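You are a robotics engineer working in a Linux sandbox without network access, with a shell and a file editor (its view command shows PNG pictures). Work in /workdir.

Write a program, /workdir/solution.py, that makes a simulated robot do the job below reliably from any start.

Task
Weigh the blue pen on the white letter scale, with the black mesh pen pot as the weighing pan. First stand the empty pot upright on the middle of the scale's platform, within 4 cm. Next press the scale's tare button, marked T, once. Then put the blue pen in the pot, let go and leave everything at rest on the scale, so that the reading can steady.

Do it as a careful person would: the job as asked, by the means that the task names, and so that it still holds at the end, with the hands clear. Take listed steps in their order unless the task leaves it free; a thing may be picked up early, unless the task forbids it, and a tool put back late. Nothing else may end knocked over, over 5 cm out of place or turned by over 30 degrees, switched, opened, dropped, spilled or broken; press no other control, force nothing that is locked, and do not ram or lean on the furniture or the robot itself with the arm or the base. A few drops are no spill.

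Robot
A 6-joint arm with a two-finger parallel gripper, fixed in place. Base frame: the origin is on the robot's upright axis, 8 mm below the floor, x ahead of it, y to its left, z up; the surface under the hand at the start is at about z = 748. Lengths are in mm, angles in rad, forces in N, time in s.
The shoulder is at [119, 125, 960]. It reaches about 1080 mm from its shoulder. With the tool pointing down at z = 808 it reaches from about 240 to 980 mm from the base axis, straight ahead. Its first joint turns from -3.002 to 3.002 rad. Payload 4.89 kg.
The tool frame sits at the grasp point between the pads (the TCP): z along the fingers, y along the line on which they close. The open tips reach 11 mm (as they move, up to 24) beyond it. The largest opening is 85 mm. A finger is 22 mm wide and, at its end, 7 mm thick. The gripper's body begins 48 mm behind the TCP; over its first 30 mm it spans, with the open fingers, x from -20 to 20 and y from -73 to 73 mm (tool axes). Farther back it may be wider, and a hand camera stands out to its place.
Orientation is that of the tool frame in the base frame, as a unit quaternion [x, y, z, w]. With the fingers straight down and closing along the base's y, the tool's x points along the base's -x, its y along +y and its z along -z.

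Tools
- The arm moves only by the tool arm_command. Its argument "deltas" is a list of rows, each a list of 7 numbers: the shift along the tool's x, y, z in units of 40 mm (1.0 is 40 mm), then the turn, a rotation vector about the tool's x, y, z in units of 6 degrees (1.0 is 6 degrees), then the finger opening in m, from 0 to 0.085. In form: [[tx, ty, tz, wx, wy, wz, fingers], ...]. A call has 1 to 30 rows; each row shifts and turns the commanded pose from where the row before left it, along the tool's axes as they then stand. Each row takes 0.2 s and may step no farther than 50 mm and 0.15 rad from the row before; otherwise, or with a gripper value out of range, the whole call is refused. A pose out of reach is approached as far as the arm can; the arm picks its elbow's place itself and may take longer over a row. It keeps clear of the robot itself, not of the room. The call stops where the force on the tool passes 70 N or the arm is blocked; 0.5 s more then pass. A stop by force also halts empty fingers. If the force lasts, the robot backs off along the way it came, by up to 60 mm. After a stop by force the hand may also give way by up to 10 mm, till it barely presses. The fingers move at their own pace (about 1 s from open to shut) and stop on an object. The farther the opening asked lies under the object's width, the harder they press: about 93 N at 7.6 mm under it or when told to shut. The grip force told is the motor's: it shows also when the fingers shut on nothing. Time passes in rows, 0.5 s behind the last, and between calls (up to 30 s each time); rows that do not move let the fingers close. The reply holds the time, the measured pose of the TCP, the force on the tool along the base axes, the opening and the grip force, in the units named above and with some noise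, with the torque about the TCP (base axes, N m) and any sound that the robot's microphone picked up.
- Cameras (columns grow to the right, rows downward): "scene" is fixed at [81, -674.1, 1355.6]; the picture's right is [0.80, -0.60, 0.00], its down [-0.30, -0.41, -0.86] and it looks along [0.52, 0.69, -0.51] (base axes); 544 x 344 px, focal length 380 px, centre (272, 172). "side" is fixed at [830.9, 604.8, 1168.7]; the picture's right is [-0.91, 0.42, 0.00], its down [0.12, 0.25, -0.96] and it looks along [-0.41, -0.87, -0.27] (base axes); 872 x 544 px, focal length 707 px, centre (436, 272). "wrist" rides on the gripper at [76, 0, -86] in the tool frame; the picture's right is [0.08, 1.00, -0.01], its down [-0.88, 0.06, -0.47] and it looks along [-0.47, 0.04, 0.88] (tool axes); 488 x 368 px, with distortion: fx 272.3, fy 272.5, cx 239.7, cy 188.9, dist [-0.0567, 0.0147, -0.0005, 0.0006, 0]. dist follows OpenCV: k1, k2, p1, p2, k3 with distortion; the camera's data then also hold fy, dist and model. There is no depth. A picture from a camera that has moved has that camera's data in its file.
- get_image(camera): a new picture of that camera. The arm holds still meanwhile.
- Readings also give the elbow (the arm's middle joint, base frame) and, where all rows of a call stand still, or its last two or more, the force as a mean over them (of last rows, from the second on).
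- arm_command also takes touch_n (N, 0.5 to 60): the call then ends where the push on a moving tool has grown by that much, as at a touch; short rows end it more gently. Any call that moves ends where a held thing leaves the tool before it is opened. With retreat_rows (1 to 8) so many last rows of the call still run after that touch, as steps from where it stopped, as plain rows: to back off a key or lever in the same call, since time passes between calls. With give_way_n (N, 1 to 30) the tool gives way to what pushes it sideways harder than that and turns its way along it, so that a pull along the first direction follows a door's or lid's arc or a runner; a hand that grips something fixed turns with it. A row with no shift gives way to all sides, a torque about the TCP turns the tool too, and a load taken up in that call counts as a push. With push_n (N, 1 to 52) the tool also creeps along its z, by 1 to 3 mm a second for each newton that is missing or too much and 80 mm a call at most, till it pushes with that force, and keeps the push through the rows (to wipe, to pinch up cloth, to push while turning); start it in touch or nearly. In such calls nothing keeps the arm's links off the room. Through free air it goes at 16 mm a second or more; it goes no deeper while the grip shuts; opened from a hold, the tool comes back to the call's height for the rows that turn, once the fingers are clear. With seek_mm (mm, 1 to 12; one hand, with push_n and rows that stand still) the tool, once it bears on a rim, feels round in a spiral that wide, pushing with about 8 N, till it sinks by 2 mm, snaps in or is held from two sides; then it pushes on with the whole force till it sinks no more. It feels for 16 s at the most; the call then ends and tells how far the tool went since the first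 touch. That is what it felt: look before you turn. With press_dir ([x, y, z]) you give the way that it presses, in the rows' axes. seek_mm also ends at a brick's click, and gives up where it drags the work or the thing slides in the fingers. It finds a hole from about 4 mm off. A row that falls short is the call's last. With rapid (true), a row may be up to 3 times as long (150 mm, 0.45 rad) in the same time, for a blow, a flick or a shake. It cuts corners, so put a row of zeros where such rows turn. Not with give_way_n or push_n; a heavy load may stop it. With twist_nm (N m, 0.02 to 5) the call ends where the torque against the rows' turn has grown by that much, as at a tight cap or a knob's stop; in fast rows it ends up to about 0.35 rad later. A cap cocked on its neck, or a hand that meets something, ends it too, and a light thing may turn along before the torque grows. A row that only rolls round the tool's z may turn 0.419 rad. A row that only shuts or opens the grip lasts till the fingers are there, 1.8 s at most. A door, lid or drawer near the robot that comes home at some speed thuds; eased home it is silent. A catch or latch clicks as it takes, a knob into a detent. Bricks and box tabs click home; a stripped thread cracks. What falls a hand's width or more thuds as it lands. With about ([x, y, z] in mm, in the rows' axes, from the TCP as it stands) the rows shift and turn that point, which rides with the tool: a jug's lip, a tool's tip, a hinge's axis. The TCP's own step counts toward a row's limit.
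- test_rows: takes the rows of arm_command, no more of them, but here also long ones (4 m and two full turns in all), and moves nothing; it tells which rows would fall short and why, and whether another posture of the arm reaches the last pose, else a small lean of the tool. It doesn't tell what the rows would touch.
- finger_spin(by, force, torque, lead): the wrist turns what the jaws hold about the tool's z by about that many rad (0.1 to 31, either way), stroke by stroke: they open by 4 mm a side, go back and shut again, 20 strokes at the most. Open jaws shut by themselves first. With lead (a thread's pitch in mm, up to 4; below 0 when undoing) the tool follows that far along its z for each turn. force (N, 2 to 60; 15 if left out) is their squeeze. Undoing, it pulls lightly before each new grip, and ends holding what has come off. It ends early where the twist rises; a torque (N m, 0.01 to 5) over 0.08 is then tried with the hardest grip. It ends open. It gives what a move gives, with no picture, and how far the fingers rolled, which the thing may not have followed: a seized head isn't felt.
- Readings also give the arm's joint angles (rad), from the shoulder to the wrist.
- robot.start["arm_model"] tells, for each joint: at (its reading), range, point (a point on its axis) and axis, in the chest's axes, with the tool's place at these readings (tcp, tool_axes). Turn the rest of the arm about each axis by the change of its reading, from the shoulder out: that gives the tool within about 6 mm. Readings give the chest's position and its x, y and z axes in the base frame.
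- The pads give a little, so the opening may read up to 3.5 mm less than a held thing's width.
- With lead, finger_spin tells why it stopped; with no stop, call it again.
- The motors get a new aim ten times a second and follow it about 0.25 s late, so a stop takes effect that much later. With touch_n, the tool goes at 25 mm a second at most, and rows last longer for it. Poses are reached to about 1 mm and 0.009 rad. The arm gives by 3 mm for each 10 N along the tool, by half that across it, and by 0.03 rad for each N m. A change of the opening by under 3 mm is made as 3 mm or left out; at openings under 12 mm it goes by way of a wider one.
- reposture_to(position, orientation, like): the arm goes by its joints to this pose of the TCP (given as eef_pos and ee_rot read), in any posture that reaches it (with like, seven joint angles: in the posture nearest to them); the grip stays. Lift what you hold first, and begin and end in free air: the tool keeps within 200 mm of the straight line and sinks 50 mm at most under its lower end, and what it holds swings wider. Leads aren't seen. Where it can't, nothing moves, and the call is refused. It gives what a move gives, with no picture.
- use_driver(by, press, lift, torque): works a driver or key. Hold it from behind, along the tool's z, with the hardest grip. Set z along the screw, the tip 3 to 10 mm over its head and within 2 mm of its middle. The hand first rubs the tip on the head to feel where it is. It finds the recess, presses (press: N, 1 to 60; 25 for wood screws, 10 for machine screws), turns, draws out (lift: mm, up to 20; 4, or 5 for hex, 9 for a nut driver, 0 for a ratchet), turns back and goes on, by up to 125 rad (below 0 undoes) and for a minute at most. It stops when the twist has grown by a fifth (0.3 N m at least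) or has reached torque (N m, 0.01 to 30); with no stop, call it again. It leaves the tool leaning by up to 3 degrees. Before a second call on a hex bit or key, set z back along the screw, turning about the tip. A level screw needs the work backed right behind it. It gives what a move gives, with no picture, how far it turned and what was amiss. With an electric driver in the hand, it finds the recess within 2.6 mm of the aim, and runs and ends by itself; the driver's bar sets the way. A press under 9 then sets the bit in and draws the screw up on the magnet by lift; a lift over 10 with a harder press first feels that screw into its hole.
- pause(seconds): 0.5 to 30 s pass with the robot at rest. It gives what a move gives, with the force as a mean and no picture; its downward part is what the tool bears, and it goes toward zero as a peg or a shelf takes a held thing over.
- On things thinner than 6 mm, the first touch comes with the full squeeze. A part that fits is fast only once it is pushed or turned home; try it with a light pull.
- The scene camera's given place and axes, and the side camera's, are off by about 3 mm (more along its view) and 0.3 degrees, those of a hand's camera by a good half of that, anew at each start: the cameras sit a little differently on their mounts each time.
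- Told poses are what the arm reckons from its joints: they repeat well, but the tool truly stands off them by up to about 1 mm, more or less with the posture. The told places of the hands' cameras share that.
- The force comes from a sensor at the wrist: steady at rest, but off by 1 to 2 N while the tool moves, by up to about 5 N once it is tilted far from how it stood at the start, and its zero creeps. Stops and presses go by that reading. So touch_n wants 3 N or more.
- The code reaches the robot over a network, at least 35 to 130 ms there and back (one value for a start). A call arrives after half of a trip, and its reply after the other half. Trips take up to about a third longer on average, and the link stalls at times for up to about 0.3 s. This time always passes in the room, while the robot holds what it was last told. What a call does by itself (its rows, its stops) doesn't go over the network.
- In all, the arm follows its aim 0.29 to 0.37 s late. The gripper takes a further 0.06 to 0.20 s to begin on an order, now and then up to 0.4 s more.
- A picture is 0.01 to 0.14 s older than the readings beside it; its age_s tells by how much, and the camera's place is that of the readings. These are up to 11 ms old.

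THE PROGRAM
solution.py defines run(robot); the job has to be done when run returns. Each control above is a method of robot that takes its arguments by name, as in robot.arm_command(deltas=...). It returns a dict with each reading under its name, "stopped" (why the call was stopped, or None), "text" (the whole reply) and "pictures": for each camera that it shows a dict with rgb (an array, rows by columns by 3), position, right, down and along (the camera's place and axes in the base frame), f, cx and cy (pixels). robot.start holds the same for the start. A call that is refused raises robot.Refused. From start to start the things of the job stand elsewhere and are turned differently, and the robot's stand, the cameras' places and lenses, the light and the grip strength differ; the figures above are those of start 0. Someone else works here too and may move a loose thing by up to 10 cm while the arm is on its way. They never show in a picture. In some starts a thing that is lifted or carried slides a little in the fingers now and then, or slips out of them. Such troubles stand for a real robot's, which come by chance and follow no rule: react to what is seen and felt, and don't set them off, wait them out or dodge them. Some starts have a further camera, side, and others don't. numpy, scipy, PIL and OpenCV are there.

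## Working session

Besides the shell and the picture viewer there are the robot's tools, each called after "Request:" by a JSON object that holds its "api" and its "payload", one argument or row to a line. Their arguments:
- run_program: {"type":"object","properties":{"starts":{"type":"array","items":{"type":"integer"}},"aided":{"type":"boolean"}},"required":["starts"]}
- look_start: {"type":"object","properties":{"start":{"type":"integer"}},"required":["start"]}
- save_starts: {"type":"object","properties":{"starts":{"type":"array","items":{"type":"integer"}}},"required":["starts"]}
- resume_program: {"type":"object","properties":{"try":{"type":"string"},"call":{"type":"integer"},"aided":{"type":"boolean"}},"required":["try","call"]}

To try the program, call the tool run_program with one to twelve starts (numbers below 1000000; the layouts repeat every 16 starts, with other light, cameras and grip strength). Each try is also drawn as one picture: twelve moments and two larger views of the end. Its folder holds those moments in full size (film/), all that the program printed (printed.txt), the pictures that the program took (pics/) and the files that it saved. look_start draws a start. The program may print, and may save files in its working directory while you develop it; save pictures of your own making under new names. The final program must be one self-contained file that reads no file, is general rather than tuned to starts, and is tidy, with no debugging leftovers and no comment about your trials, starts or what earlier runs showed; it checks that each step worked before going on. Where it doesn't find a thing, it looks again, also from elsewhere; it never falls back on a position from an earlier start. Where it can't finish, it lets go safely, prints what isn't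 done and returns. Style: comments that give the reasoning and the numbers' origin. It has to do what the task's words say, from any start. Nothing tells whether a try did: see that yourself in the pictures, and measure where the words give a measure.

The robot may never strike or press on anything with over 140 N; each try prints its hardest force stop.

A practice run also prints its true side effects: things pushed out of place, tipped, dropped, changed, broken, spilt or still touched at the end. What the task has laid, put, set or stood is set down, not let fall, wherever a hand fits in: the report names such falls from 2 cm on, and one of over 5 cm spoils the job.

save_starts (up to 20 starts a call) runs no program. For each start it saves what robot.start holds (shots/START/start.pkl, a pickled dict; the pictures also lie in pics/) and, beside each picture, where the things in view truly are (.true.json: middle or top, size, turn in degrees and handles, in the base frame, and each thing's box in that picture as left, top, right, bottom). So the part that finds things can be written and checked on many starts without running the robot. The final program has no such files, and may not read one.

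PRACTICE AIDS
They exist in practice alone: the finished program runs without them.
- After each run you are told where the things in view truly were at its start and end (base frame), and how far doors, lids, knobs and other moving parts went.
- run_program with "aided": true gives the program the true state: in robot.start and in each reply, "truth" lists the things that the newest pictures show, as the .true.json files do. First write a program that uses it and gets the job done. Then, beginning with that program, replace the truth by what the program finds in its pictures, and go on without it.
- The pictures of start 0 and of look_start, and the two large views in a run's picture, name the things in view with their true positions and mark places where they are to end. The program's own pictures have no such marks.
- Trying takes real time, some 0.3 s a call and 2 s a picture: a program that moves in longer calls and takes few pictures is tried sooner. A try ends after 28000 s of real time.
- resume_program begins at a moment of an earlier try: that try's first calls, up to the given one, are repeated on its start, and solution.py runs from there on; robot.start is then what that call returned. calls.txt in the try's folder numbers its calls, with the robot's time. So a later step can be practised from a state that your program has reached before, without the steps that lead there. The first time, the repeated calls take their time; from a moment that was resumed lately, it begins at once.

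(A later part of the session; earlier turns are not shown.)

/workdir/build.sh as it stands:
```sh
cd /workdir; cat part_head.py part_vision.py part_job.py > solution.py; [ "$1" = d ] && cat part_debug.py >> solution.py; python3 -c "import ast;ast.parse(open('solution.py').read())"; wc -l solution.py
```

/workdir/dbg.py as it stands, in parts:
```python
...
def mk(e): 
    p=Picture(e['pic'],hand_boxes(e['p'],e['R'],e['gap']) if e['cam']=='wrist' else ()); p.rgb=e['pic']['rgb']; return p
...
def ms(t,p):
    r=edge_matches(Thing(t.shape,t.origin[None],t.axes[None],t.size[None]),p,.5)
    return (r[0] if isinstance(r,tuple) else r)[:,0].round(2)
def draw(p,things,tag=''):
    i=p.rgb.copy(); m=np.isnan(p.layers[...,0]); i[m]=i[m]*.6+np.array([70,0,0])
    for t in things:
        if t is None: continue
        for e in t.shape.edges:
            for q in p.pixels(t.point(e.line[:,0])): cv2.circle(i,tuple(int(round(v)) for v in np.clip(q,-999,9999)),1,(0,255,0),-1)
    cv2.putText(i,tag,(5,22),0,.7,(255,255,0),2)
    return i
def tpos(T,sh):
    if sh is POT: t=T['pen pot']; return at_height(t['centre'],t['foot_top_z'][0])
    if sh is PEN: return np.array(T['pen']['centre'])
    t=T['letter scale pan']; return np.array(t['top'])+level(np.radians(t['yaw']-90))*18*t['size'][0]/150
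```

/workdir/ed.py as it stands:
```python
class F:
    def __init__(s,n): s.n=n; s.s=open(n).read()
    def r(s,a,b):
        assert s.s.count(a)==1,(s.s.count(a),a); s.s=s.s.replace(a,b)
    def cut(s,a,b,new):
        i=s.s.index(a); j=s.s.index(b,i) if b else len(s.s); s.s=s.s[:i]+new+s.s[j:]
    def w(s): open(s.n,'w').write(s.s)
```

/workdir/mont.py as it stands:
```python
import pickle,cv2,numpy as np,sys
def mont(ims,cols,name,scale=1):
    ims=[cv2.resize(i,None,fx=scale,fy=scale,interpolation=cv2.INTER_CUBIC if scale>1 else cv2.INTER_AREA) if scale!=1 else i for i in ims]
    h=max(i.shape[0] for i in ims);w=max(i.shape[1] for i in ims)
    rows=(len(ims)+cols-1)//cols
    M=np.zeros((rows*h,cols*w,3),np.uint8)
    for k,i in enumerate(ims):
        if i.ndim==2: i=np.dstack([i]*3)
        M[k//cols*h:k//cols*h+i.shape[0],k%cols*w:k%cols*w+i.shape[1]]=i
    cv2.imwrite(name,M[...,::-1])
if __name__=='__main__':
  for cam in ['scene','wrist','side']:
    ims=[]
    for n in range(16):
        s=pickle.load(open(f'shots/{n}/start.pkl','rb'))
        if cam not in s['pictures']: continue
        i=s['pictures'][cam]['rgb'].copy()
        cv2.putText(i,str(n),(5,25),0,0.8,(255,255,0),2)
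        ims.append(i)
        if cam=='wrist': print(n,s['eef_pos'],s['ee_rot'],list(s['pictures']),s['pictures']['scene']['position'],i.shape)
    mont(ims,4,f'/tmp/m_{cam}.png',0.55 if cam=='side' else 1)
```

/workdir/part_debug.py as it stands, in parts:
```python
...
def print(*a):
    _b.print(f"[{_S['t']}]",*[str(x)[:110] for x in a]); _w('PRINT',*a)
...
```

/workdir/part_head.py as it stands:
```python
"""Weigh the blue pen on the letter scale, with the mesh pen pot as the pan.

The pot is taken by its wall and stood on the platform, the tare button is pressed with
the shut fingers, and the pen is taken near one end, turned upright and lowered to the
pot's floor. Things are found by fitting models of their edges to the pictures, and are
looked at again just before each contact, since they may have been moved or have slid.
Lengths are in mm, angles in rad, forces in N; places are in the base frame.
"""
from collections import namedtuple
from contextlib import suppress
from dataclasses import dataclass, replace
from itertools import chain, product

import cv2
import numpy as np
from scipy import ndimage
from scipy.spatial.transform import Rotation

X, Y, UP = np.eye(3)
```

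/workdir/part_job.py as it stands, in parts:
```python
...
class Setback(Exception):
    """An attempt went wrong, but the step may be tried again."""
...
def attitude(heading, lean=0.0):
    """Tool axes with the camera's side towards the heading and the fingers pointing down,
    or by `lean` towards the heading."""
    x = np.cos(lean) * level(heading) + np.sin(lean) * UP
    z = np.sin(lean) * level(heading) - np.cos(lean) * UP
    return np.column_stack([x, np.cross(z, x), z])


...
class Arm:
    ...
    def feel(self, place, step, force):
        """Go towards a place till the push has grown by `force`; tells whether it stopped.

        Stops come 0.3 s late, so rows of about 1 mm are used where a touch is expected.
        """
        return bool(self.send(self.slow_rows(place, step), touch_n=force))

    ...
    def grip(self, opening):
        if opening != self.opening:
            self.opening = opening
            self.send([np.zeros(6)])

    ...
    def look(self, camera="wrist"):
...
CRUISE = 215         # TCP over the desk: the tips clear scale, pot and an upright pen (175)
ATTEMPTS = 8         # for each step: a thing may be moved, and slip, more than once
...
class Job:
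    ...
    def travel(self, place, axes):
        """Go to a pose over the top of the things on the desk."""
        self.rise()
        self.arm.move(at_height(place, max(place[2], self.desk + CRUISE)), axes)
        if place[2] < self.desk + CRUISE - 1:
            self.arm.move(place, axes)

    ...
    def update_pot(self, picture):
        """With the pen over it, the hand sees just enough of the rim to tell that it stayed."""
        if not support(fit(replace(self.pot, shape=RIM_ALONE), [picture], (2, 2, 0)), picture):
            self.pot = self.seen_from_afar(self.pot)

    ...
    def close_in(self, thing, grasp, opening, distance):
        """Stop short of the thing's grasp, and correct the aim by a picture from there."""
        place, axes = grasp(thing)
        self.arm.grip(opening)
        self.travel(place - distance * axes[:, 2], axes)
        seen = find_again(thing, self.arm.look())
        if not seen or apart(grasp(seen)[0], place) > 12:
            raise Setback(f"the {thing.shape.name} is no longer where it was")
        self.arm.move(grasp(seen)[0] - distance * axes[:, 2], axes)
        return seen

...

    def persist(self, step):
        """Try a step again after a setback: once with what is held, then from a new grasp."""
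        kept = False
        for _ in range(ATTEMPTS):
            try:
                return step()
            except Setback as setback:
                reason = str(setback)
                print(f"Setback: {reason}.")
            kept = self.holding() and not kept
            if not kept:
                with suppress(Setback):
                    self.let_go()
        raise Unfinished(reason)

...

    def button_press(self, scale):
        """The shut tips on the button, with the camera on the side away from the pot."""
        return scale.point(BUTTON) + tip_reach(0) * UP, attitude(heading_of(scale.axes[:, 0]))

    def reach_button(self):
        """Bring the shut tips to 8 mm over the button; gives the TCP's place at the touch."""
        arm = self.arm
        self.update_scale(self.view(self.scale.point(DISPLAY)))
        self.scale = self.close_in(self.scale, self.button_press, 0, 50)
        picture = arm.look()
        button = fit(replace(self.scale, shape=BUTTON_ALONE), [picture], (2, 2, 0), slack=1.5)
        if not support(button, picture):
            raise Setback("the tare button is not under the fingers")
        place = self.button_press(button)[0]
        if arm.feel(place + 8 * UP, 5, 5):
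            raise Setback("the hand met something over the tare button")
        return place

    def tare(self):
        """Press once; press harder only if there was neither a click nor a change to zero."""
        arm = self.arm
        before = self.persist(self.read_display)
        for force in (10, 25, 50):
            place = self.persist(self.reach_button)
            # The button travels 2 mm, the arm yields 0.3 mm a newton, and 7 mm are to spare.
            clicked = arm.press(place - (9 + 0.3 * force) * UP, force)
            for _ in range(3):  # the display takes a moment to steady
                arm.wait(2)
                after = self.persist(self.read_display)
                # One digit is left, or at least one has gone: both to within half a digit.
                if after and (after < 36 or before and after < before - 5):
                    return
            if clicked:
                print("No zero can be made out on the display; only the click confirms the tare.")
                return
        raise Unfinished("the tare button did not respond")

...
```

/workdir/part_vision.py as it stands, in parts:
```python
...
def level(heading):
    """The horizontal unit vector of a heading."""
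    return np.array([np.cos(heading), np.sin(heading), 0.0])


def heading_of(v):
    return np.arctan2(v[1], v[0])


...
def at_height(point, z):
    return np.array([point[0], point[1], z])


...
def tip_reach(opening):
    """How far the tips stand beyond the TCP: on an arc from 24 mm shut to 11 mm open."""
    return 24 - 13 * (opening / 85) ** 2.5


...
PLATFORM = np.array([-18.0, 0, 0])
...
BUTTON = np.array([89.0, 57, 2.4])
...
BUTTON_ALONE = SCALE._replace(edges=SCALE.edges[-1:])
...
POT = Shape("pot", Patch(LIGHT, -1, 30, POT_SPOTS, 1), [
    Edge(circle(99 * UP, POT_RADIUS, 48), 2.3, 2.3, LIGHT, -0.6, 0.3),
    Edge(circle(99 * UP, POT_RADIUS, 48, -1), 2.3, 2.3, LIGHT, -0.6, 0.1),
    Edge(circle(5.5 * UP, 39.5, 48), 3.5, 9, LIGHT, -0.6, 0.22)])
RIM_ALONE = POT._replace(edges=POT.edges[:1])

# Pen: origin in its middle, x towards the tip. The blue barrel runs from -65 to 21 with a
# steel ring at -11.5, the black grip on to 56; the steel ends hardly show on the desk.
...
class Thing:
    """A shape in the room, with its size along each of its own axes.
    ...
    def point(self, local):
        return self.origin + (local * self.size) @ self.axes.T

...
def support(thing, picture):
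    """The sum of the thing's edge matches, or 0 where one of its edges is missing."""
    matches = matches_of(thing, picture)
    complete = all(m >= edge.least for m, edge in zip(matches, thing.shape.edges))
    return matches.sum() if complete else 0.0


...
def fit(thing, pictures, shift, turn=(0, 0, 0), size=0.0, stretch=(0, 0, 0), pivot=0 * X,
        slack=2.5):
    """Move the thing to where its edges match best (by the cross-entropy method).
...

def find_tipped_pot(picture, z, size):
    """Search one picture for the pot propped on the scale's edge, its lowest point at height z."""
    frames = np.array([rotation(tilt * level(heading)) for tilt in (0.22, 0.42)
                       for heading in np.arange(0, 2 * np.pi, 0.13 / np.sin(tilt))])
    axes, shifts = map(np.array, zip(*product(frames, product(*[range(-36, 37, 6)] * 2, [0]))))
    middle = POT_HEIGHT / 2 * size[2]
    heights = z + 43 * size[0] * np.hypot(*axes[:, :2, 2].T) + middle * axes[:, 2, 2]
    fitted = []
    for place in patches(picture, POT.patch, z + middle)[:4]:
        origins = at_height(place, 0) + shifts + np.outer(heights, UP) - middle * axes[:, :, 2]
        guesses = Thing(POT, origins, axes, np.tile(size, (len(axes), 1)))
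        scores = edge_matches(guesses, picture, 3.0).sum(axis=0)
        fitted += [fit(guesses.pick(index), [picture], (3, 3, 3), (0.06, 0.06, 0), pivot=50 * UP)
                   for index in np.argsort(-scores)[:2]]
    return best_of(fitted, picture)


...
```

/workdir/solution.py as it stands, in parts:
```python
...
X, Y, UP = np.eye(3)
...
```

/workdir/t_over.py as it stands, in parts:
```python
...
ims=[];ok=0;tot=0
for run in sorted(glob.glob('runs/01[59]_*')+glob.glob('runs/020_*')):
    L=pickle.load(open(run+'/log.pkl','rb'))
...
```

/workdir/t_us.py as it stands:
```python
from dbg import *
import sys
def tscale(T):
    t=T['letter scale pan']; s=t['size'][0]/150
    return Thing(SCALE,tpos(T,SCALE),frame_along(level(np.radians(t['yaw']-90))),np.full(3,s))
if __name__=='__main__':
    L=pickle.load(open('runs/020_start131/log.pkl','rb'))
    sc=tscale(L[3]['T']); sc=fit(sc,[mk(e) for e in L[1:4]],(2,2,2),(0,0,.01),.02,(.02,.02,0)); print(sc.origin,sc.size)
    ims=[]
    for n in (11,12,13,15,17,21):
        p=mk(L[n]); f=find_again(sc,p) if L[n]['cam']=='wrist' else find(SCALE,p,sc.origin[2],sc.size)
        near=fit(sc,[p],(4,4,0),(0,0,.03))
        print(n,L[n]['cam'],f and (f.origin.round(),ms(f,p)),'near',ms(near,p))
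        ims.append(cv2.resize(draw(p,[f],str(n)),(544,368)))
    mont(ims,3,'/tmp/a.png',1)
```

View /tmp/a.png

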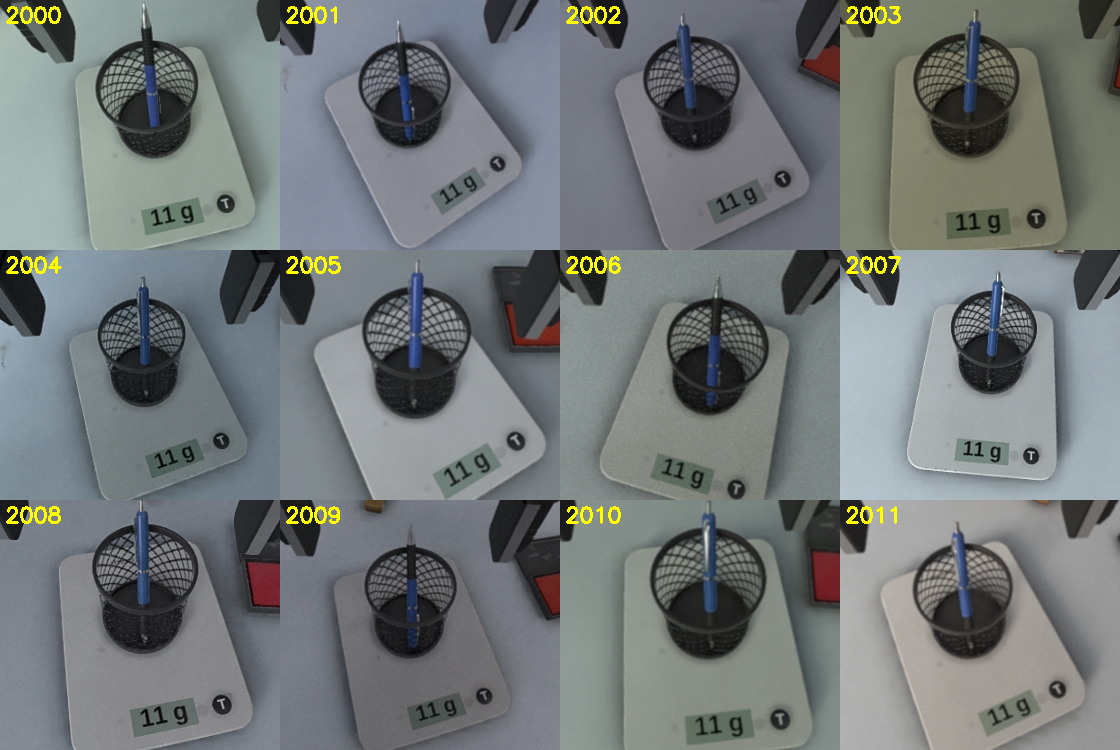

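```bash
cd /workdir && python - <<'E'
import glob
from mont import *
fs=sorted(glob.glob('runs/023_start2009/pics/*.png')); ims=[]
for f in fs:
    i=cv2.resize(cv2.imread(f)[:,:,::-1],(170,128),interpolation=cv2.INTER_AREA).copy(); cv2.putText(i,f.split('/')[-1][:3],(3,14),0,.45,(255,255,0),1); ims.append(i)
mont(ims,8,'/tmp/b.png',1)
E
```

```text
(no output)
```

View /tmp/b.png

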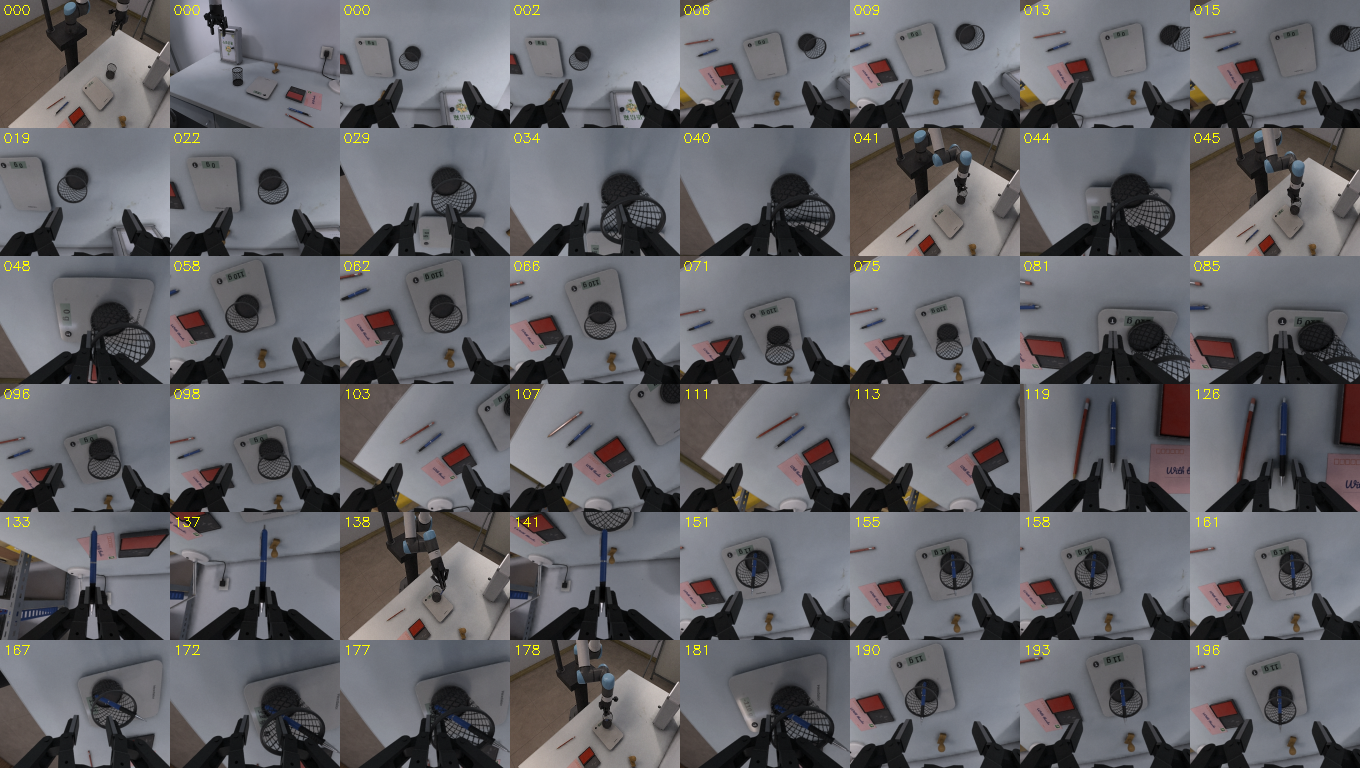

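Request:
{"api": "run_program", "payload": {
  "starts": [2012,2013,2014,2015,70001,70004,70005,70009,70012,70013,70014,70015],
  "aided": false
}}

```text
start 2012: the program ran to its end; ended at 214 s after 144 calls; force stops 0; side effects: none; picture: runs/024_start2012/film.png
truly, at the start (base frame, mm): pen pot middle [693.0, 177.0, 747.0], turned -81.0 degrees; letter scale pan top [693.0, -154.0, 716.0], turned -95.0 degrees; letter scale tare button middle [587.0, -199.0, 717.0], slid to -0.0 (shut 0.0, open 2.0); pen middle [496.0, -249.0, 704.0], turned 87.0 degrees; letter scale middle [675.0, -153.0, 708.0], turned -95.0 degrees
truly, at the end (base frame, mm): pen pot middle [692.0, -150.0, 764.0], turned -80.0 degrees; letter scale pan top [693.0, -154.0, 716.0], turned -95.0 degrees; letter scale tare button middle [587.0, -199.0, 717.0], slid to -0.0 (shut 0.0, open 2.0); pen middle [697.0, -152.0, 777.0], turned 162.0 degrees; letter scale middle [675.0, -153.0, 708.0], turned -95.0 degrees
truly, parts that move: letter scale tare button slides from 0 (shut) to 2 (open) mm: -0 at the start, -0 to -0 on the way, -0 at the end; letterbox lock turns from 0 (shut) to 90 (open) degrees: 0 at the start, 0 to 0 on the way, 0 at the end; letterbox door turns from 0 (shut) to 112 (open) degrees: 0 at the start, 0 to 0 on the way, 0 at the end; top drawer slides from 0 (shut) to 371 (open) mm: 0 at the start, 0 to 0 on the way, 0 at the end
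Done: the pen rests in the pot on the tared scale.

start 2013: the program ran to its end; ended at 235 s after 157 calls; force stops 0; side effects: none; picture: runs/024_start2013/film.png
truly, at the start (base frame, mm): pen pot middle [549.0, -48.0, 717.0], turned 178.0 degrees; letter scale pan top [652.0, -220.0, 688.0], turned -79.0 degrees; letter scale tare button middle [568.0, -288.0, 689.0], slid to -0.0 (shut 0.0, open 2.0); pen middle [498.0, -384.0, 676.0], turned -148.0 degrees
truly, at the end (base frame, mm): pen pot middle [652.0, -223.0, 733.0], turned 176.0 degrees; letter scale pan top [652.0, -220.0, 688.0], turned -79.0 degrees; letter scale tare button middle [568.0, -288.0, 689.0], slid to -0.0 (shut 0.0, open 2.0); pen middle [656.0, -229.0, 746.0], turned -24.0 degrees; letter scale middle [636.0, -224.0, 680.0], turned -79.0 degrees
truly, parts that move: letter scale tare button slides from 0 (shut) to 2 (open) mm: -0 at the start, -0 to -0 on the way, -0 at the end; letterbox door turns from 0 (shut) to 112 (open) degrees: 0 at the start, 0 to 0 on the way, 0 at the end
Setback: the pot is no longer where it was.
Done: the pen rests in the pot on the tared scale.

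start 2014: the program ran to its end; ended at 209 s after 139 calls; force stops 0; side effects: none; picture: runs/024_start2014/film.png
truly, at the start (base frame, mm): pen pot middle [603.0, 80.0, 722.0], turned -10.0 degrees; letter scale pan top [678.0, -130.0, 693.0], turned -83.0 degrees; letter scale tare button middle [588.0, -193.0, 694.0], slid to -0.0 (shut 0.0, open 2.0); pen middle [566.0, -353.0, 680.0], turned 144.0 degrees; black key middle [870.0, 135.0, 809.0], turned 1.0 degrees; letterbox door middle [878.0, 190.0, 805.0], turned to 0.0 degrees (shut 0.0, open 112.0); letterbox lock middle [885.0, 128.0, 810.0], turned to 0.0 degrees (shut 0.0, open 90.0); letterbox middle [919.0, 191.0, 813.0], turned -89.0 degrees
truly, at the end (base frame, mm): pen pot middle [678.0, -128.0, 738.0], turned -13.0 degrees; letter scale pan top [678.0, -130.0, 693.0], turned -83.0 degrees; letter scale tare button middle [588.0, -193.0, 694.0], slid to -0.0 (shut 0.0, open 2.0); pen middle [695.0, -131.0, 758.0], turned 168.0 degrees; letter scale middle [662.0, -132.0, 684.0], turned -83.0 degrees
truly, parts that move: letter scale tare button slides from 0 (shut) to 2 (open) mm: -0 at the start, -0 to -0 on the way, -0 at the end; letterbox door turns from 0 (shut) to 112 (open) degrees: 0 at the start, 0 to 0 on the way, 0 at the end; letterbox lock turns from 0 (shut) to 90 (open) degrees: 0 at the start, 0 to 0 on the way, 0 at the end; top drawer slides from 0 (shut) to 356 (open) mm: 0 at the start, 0 to 0 on the way, 0 at the end; middle drawer slides from 0 (shut) to 356 (open) mm: 0 at the start, 0 to 0 on the way, 0 at the end
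Done: the pen rests in the pot on the tared scale.

start 2015: the program ran to its end; ended at 338 s after 212 calls; force stops 0; side effects: none; picture: runs/024_start2015/film.png
truly, at the start (base frame, mm): pen pot middle [713.0, 10.0, 716.0], turned 135.0 degrees; letter scale pan top [785.0, -203.0, 687.0], turned -107.0 degrees; letter scale tare button middle [678.0, -224.0, 688.0], slid to -0.0 (shut 0.0, open 2.0); pen middle [639.0, -325.0, 675.0], turned -30.0 degrees; pencil middle [602.0, -487.0, 674.0], turned -90.0 degrees
truly, at the end (base frame, mm): pen pot middle [793.0, -202.0, 733.0], turned 136.0 degrees; letter scale pan top [786.0, -205.0, 687.0], turned -105.0 degrees; letter scale tare button middle [679.0, -229.0, 688.0], slid to -0.0 (shut 0.0, open 2.0); pen middle [794.0, -208.0, 746.0], turned 148.0 degrees; letter scale middle [770.0, -201.0, 679.0], turned -105.0 degrees
truly, parts that move: letter scale tare button slides from 0 (shut) to 2 (open) mm: -0 at the start, -0 to -0 on the way, -0 at the end; letterbox door turns from 0 (shut) to 112 (open) degrees: 0 at the start, 0 to 0 on the way, 0 at the end; letterbox lock turns from 0 (shut) to 90 (open) degrees: 0 at the start, 0 to 0 on the way, 0 at the end
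Setback: the pen is no longer where it was.
Setback: a move was stopped in row 1: the held thing left the tool.
Done: the pen rests in the pot on the tared scale.

start 70001: the program ran to its end; ended at 216 s after 149 calls; force stops 0; side effects: none; picture: runs/024_start70001/film.png
truly, at the start (base frame, mm): pen pot middle [514.0, 254.0, 750.0], turned -1.0 degrees; letter scale pan top [624.0, 0.0, 720.0], turned -64.0 degrees; letter scale tare button middle [557.0, -92.0, 721.0], slid to -0.0 (shut 0.0, open 2.0); pen middle [496.0, -194.0, 708.0], turned -87.0 degrees
truly, at the end (base frame, mm): pen pot middle [621.0, 0.0, 768.0], turned 0.0 degrees; letter scale pan top [624.0, 0.0, 720.0], turned -64.0 degrees; letter scale tare button middle [557.0, -92.0, 721.0], slid to -0.0 (shut 0.0, open 2.0); pen middle [627.0, -2.0, 781.0], turned 2.0 degrees; letter scale middle [609.0, -8.0, 712.0], turned -64.0 degrees; black key middle [804.0, 237.0, 841.0], turned 6.0 degrees; pencil middle [503.0, -320.0, 707.0], turned -34.0 degrees
truly, parts that move: letter scale tare button slides from 0 (shut) to 2 (open) mm: -0 at the start, -0 to -0 on the way, -0 at the end; letterbox door turns from 0 (shut) to 112 (open) degrees: 0 at the start, 0 to 0 on the way, 0 at the end; top drawer slides from 0 (shut) to 369 (open) mm: 0 at the start, 0 to 0 on the way, 0 at the end; letterbox lock turns from 0 (shut) to 90 (open) degrees: 0 at the start, 0 to 0 on the way, 0 at the end
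Done: the pen rests in the pot on the tared scale.

start 70004: the program ran to its end; ended at 214 s after 138 calls; force stops 0; side effects: none; picture: runs/024_start70004/film.png
truly, at the start (base frame, mm): pen pot middle [549.0, 82.0, 733.0], turned 97.0 degrees; letter scale pan top [624.0, -97.0, 703.0], turned -85.0 degrees; letter scale tare button middle [530.0, -159.0, 704.0], slid to -0.0 (shut 0.0, open 2.0); pen middle [519.0, -279.0, 690.0], turned 42.0 degrees; letterbox door middle [822.0, 200.0, 818.0], turned to 0.0 degrees (shut 0.0, open 112.0); black key middle [814.0, 143.0, 822.0], turned 1.0 degrees; letterbox middle [864.0, 201.0, 826.0], turned -89.0 degrees; brown envelope middle [872.0, 193.0, 793.0], turned -179.0 degrees
truly, at the end (base frame, mm): pen pot middle [624.0, -98.0, 750.0], turned 105.0 degrees; letter scale pan top [624.0, -97.0, 703.0], turned -85.0 degrees; letter scale tare button middle [530.0, -159.0, 704.0], slid to -0.0 (shut 0.0, open 2.0); pen middle [623.0, -106.0, 763.0], turned 151.0 degrees; letter scale middle [607.0, -98.0, 694.0], turned -85.0 degrees; black key middle [814.0, 143.0, 822.0], turned 1.0 degrees
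truly, parts that move: letter scale tare button slides from 0 (shut) to 2 (open) mm: -0 at the start, -0 to -0 on the way, -0 at the end; letterbox door turns from 0 (shut) to 112 (open) degrees: 0 at the start, 0 to 0 on the way, 0 at the end; letterbox lock turns from 0 (shut) to 90 (open) degrees: 0 at the start, 0 to 0 on the way, 0 at the end
Done: the pen rests in the pot on the tared scale.

start 70005: the program ran to its end; ended at 221 s after 144 calls; force stops 0; side effects: none; picture: runs/024_start70005/film.png
truly, at the start (base frame, mm): pen pot middle [608.0, -9.0, 795.0], turned 132.0 degrees; letter scale pan top [647.0, -257.0, 763.0], turned -81.0 degrees; letter scale tare button middle [550.0, -330.0, 764.0], slid to -0.0 (shut 0.0, open 2.0); pen middle [471.0, -584.0, 749.0], turned -98.0 degrees; black key middle [871.0, 185.0, 892.0], turned -3.0 degrees; letterbox door middle [884.0, 245.0, 887.0], turned to 0.0 degrees (shut 0.0, open 112.0)
truly, at the end (base frame, mm): pen pot middle [646.0, -255.0, 814.0], turned 131.0 degrees; letter scale pan top [647.0, -257.0, 763.0], turned -81.0 degrees; letter scale tare button middle [550.0, -330.0, 764.0], slid to -0.0 (shut 0.0, open 2.0); pen middle [652.0, -249.0, 827.0], turned 173.0 degrees; letter scale middle [629.0, -260.0, 754.0], turned -81.0 degrees
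truly, parts that move: letter scale tare button slides from 0 (shut) to 2 (open) mm: -0 at the start, -0 to -0 on the way, -0 at the end; letterbox door turns from 0 (shut) to 112 (open) degrees: 0 at the start, 0 to 0 on the way, 0 at the end; desk lamp switch slides from 0 (shut) to 2 (open) mm: -0 at the start, -0 to -0 on the way, -0 at the end
Done: the pen rests in the pot on the tared scale.

start 70009: the program ran to its end; ended at 217 s after 138 calls; force stops 0; side effects: none; picture: runs/024_start70009/film.png
truly, at the start (base frame, mm): pen pot middle [630.0, -16.0, 744.0], turned 136.0 degrees; letter scale pan top [674.0, -209.0, 714.0], turned -91.0 degrees; letter scale tare button middle [573.0, -260.0, 715.0], slid to -0.0 (shut 0.0, open 2.0); pen middle [551.0, -488.0, 702.0], turned -89.0 degrees; pencil middle [492.0, -498.0, 700.0], turned -98.0 degrees; letter scale middle [657.0, -209.0, 705.0], turned -91.0 degrees
truly, at the end (base frame, mm): pen pot middle [674.0, -209.0, 761.0], turned 138.0 degrees; letter scale pan top [674.0, -209.0, 714.0], turned -91.0 degrees; letter scale tare button middle [573.0, -260.0, 715.0], slid to -0.0 (shut 0.0, open 2.0); pen middle [680.0, -209.0, 775.0], turned -12.0 degrees; letter scale middle [657.0, -209.0, 705.0], turned -91.0 degrees
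truly, parts that move: letter scale tare button slides from 0 (shut) to 2 (open) mm: -0 at the start, -0 to -0 on the way, -0 at the end; letterbox door turns from 0 (shut) to 112 (open) degrees: 0 at the start, 0 to 0 on the way, 0 at the end; desk lamp switch slides from 0 (shut) to 2 (open) mm: -0 at the start, -0 to -0 on the way, -0 at the end
Done: the pen rests in the pot on the tared scale.

start 70012: the program ran to its end; ended at 268 s after 180 calls; force stops 0; side effects: none; picture: runs/024_start70012/film.png
truly, at the start (base frame, mm): pen pot middle [693.0, 177.0, 747.0], turned -81.0 degrees; letter scale pan top [693.0, -154.0, 716.0], turned -95.0 degrees; letter scale tare button middle [587.0, -199.0, 717.0], slid to -0.0 (shut 0.0, open 2.0); pen middle [495.0, -249.0, 704.0], turned 87.0 degrees
truly, at the end (base frame, mm): pen pot middle [692.0, -151.0, 764.0], turned -78.0 degrees; letter scale pan top [693.0, -154.0, 716.0], turned -95.0 degrees; letter scale tare button middle [587.0, -199.0, 717.0], slid to -0.0 (shut 0.0, open 2.0); pen middle [696.0, -152.0, 777.0], turned 162.0 degrees; letter scale middle [675.0, -153.0, 708.0], turned -95.0 degrees
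truly, parts that move: letter scale tare button slides from 0 (shut) to 2 (open) mm: -0 at the start, -0 to -0 on the way, -0 at the end; letterbox door turns from 0 (shut) to 112 (open) degrees: 0 at the start, 0 to 0 on the way, 0 at the end; top drawer slides from 0 (shut) to 371 (open) mm: 0 at the start, 0 to 0 on the way, 0 at the end; letterbox lock turns from 0 (shut) to 90 (open) degrees: 0 at the start, 0 to 0 on the way, 0 at the end
Setback: a move was stopped in row 11: the held thing left the tool.
Setback: the pen has slipped out of the fingers.
Done: the pen rests in the pot on the tared scale.

start 70013: the program ran to its end; ended at 278 s after 169 calls; force stops 0; side effects: none; picture: runs/024_start70013/film.png
truly, at the start (base frame, mm): pen pot middle [549.0, -48.0, 717.0], turned 178.0 degrees; letter scale pan top [652.0, -221.0, 688.0], turned -79.0 degrees; letter scale tare button middle [568.0, -289.0, 689.0], slid to -0.0 (shut 0.0, open 2.0); pen middle [498.0, -384.0, 676.0], turned -148.0 degrees
truly, at the end (base frame, mm): pen pot middle [651.0, -222.0, 733.0], turned -178.0 degrees; letter scale pan top [652.0, -221.0, 688.0], turned -79.0 degrees; letter scale tare button middle [568.0, -289.0, 689.0], slid to -0.0 (shut 0.0, open 2.0); pen middle [654.0, -226.0, 746.0], turned 159.0 degrees; letter scale middle [636.0, -224.0, 680.0], turned -79.0 degrees
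truly, parts that move: letter scale tare button slides from 0 (shut) to 2 (open) mm: -0 at the start, -0 to -0 on the way, -0 at the end; letterbox door turns from 0 (shut) to 112 (open) degrees: 0 at the start, 0 to 0 on the way, 0 at the end; top drawer slides from 0 (shut) to 350 (open) mm: 0 at the start, 0 to 0 on the way, 0 at the end; middle drawer slides from 0 (shut) to 350 (open) mm: 0 at the start, 0 to 0 on the way, 0 at the end
Setback: the pen is no longer where it was.
Done: the pen rests in the pot on the tared scale.

start 70014: the program ran to its end; ended at 211 s after 138 calls; force stops 0; side effects: none; picture: runs/024_start70014/film.png
truly, at the start (base frame, mm): pen pot middle [603.0, 80.0, 722.0], turned -10.0 degrees; letter scale pan top [678.0, -130.0, 693.0], turned -83.0 degrees; letter scale tare button middle [588.0, -193.0, 694.0], slid to -0.0 (shut 0.0, open 2.0); pen middle [566.0, -353.0, 680.0], turned 144.0 degrees
truly, at the end (base frame, mm): pen pot middle [680.0, -128.0, 738.0], turned -13.0 degrees; letter scale pan top [678.0, -130.0, 693.0], turned -83.0 degrees; letter scale tare button middle [588.0, -193.0, 694.0], slid to -0.0 (shut 0.0, open 2.0); pen middle [698.0, -132.0, 758.0], turned 168.0 degrees; letter scale middle [662.0, -132.0, 684.0], turned -83.0 degrees
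truly, parts that move: letter scale tare button slides from 0 (shut) to 2 (open) mm: -0 at the start, -0 to -0 on the way, -0 at the end; letterbox door turns from 0 (shut) to 112 (open) degrees: 0 at the start, 0 to 0 on the way, 0 at the end; letterbox lock turns from 0 (shut) to 90 (open) degrees: 0 at the start, 0 to 0 on the way, 0 at the end; top drawer slides from 0 (shut) to 356 (open) mm: 0 at the start, 0 to 0 on the way, 0 at the end; middle drawer slides from 0 (shut) to 356 (open) mm: 0 at the start, 0 to 0 on the way, 0 at the end
Done: the pen rests in the pot on the tared scale.

start 70015: the program ran to its end; ended at 217 s after 144 calls; force stops 0; side effects: none; picture: runs/024_start70015/film.png
truly, at the start (base frame, mm): pen pot middle [713.0, 10.0, 716.0], turned 135.0 degrees; letter scale pan top [785.0, -203.0, 687.0], turned -107.0 degrees; letter scale tare button middle [678.0, -224.0, 688.0], slid to -0.0 (shut 0.0, open 2.0); pen middle [639.0, -325.0, 675.0], turned -30.0 degrees
truly, at the end (base frame, mm): pen pot middle [785.0, -199.0, 733.0], turned 131.0 degrees; letter scale pan top [785.0, -203.0, 687.0], turned -107.0 degrees; letter scale tare button middle [678.0, -224.0, 688.0], slid to -0.0 (shut 0.0, open 2.0); pen middle [784.0, -208.0, 746.0], turned 147.0 degrees; letter scale middle [769.0, -199.0, 679.0], turned -107.0 degrees
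truly, parts that move: letter scale tare button slides from 0 (shut) to 2 (open) mm: -0 at the start, -0 to -0 on the way, -0 at the end; letterbox lock turns from 0 (shut) to 90 (open) degrees: 0 at the start, 0 to 0 on the way, 0 at the end; letterbox door turns from 0 (shut) to 112 (open) degrees: 0 at the start, 0 to 0 on the way, 0 at the end
Done: the pen rests in the pot on the tared scale.
```

```bash
cd /workdir && cat > t_btn.py <<'E'
from t_us import *
import glob
ims=[];M=[];F=[];rng=np.random.default_rng(0)
for run in sorted(glob.glob('runs/01[59]_*')+glob.glob('runs/02[01]_*')):
    L=pickle.load(open(run+'/log.pkl','rb'))
    n=max(i for i,e in enumerate(L) if e['tag']=='reach_button'); e=L[n]; T=e['T']; p=mk(e)
    ps=np.array(T['pen pot']['size'])/[83.5,83.5,102.5]; ps[0]=ps[1]
    pot=Thing(POT,tpos(T,POT),np.eye(3),ps); near=fit(pot,[p],(2,2,0)); M.append(ms(near,p))
    for k in range(3):
        F.append(ms(fit(replace(pot,origin=pot.origin+rng.uniform(30,100)*level(rng.uniform(0,6.3))),[p],(2,2,0)),p))
    if len(ims)<3: ims.append(draw(p,[near],run[5:]))
print(len(M),np.percentile(M,[0,10,50],axis=0).round(2),np.percentile(F,[50,90,100],axis=0).round(2))
fs=sorted(glob.glob('runs/024_start2015/pics/*wrist.png'))
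print([f.split('/')[-1][:3] for f in fs])
mont(ims,3,'/tmp/a.png',.9)
ims=[]
for f in fs[22:]:
    i=cv2.resize(cv2.imread(f)[:,:,::-1],(190,143),interpolation=cv2.INTER_AREA).copy(); cv2.putText(i,f.split('/')[-1][:3],(3,14),0,.45,(255,255,0),1); ims.append(i)
mont(ims,8,'/tmp/b.png',1)
E
python t_btn.py
```

```text
44 [[0. 0. 0.]
 [0. 0. 0.]
 [0. 0. 0.]] [[0.   0.   0.  ]
 [0.   0.   0.05]
 [0.04 0.06 0.16]]
['000', '002', '007', '010', '014', '016', '020', '023', '030', '035', '041', '045', '050', '060', '064', '067', '072', '077', '083', '086', '098', '100', '105', '109', '113', '115', '121', '128', '131', '134', '138', '142', '145', '148', '155', '162', '174', '178', '180', '184', '187', '191', '193', '200', '206', '214', '219', '229', '232', '236', '240', '244']
```

View /tmp/a.png

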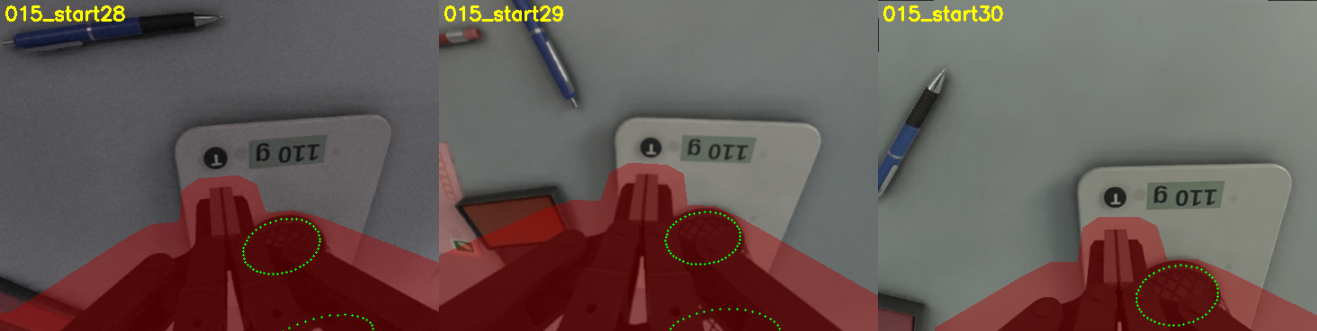

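View /tmp/b.png

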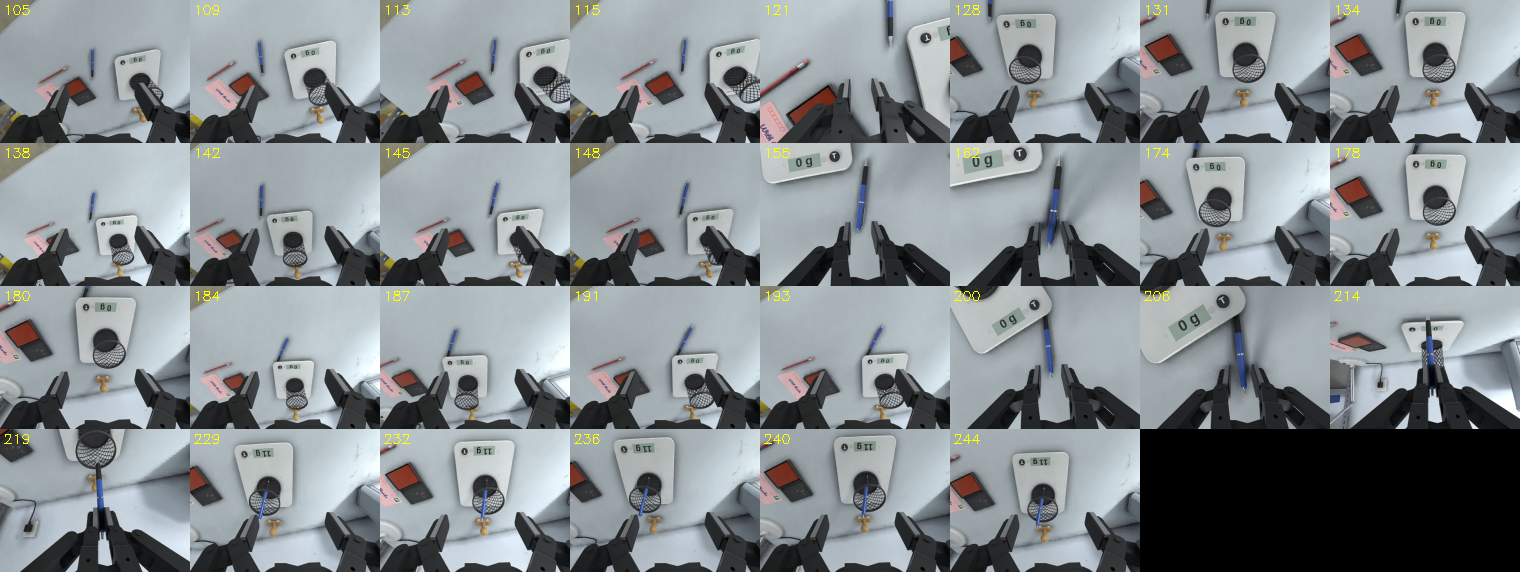

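```bash
cd /workdir && cp solution.py solution_v24.py && python - <<'E'
from ed import F
v=F('part_vision.py')
v.r('''RIM_ALONE = POT._replace(edges=POT.edges[:1])
''','''RIM_ALONE = POT._replace(edges=POT.edges[:1])
FOOT_ALONE = POT._replace(edges=POT.edges[-1:])
''')
v.r('''def find_tipped_pot(''','''def part_in_place(thing, part, picture):
    """The thing, fitted by one part alone, if that shows where it should be; else None."""
    seen = fit(replace(thing, shape=part), [picture], (2, 2, 0), slack=1.5)
    return seen if support(seen, picture) else None


def find_tipped_pot(''')
v.w()
f=F('part_job.py')
f.r("if not support(fit(replace(self.pot, shape=RIM_ALONE), [picture], (2, 2, 0)), picture):","if not part_in_place(self.pot, RIM_ALONE, picture):")
f.r('''        self.arm.grip(opening)
        self.travel(place - distance * axes[:, 2], axes)
''','''        short = place - distance * axes[:, 2]
        self.arm.grip(opening)
        self.travel(at_height(short, self.desk + CRUISE), axes)
        if self.arm.feel(short, 10, 6):
            raise Setback(f"the hand met something on its way to the {thing.shape.name}")
''')
f.r('''    def persist(self, step):
        """Try a step again after a setback: once with what is held, then from a new grasp."""
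        kept = False
        for _ in range(ATTEMPTS):
            try:
                return step()
''','''    def persist(self, step, groundwork=None):
        """Try a step again after a setback: once with what is held, then from a new grasp.

        The groundwork is an earlier step, which is made sure of before each new attempt.
        """
        kept = False
        for attempt in range(ATTEMPTS):
            try:
                if attempt and groundwork:
                    groundwork()
                return step()
''')
f.cut("    def button_press(self, scale):","    def tare(self):",'''    def button_press(self, scale):
        """The shut tips on the button, with the camera on the side away from the pot."""
        away = heading_of(scale.axes @ (BUTTON - PLATFORM))
        return scale.point(BUTTON) + tip_reach(0) * UP, attitude(away)

    def reach_button(self):
        """Bring the shut tips to 8 mm over the button; gives the TCP's place at the touch.

        There is only one press, so the fingers stay open for a last look at the pot between them.
        """
        arm = self.arm
        self.scale = self.close_in(self.scale, self.button_press, 85, 50)
        picture = arm.look()
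        if not part_in_place(self.pot, FOOT_ALONE, picture):
            raise Setback("the pot has left its place on the platform")
        button = part_in_place(self.scale, BUTTON_ALONE, picture)
        if not button:
            raise Setback("the tare button is not under the fingers")
        place = self.button_press(button)[0]
        arm.grip(0)
        if arm.feel(place + 8 * UP, 5, 5):
            raise Setback("the hand met something over the tare button")
        return place

''')
f.r("place = self.persist(self.reach_button)","place = self.persist(self.reach_button, self.stand_pot)")
f.w()
E
sh build.sh d
```

```text
1235 solution.py
```

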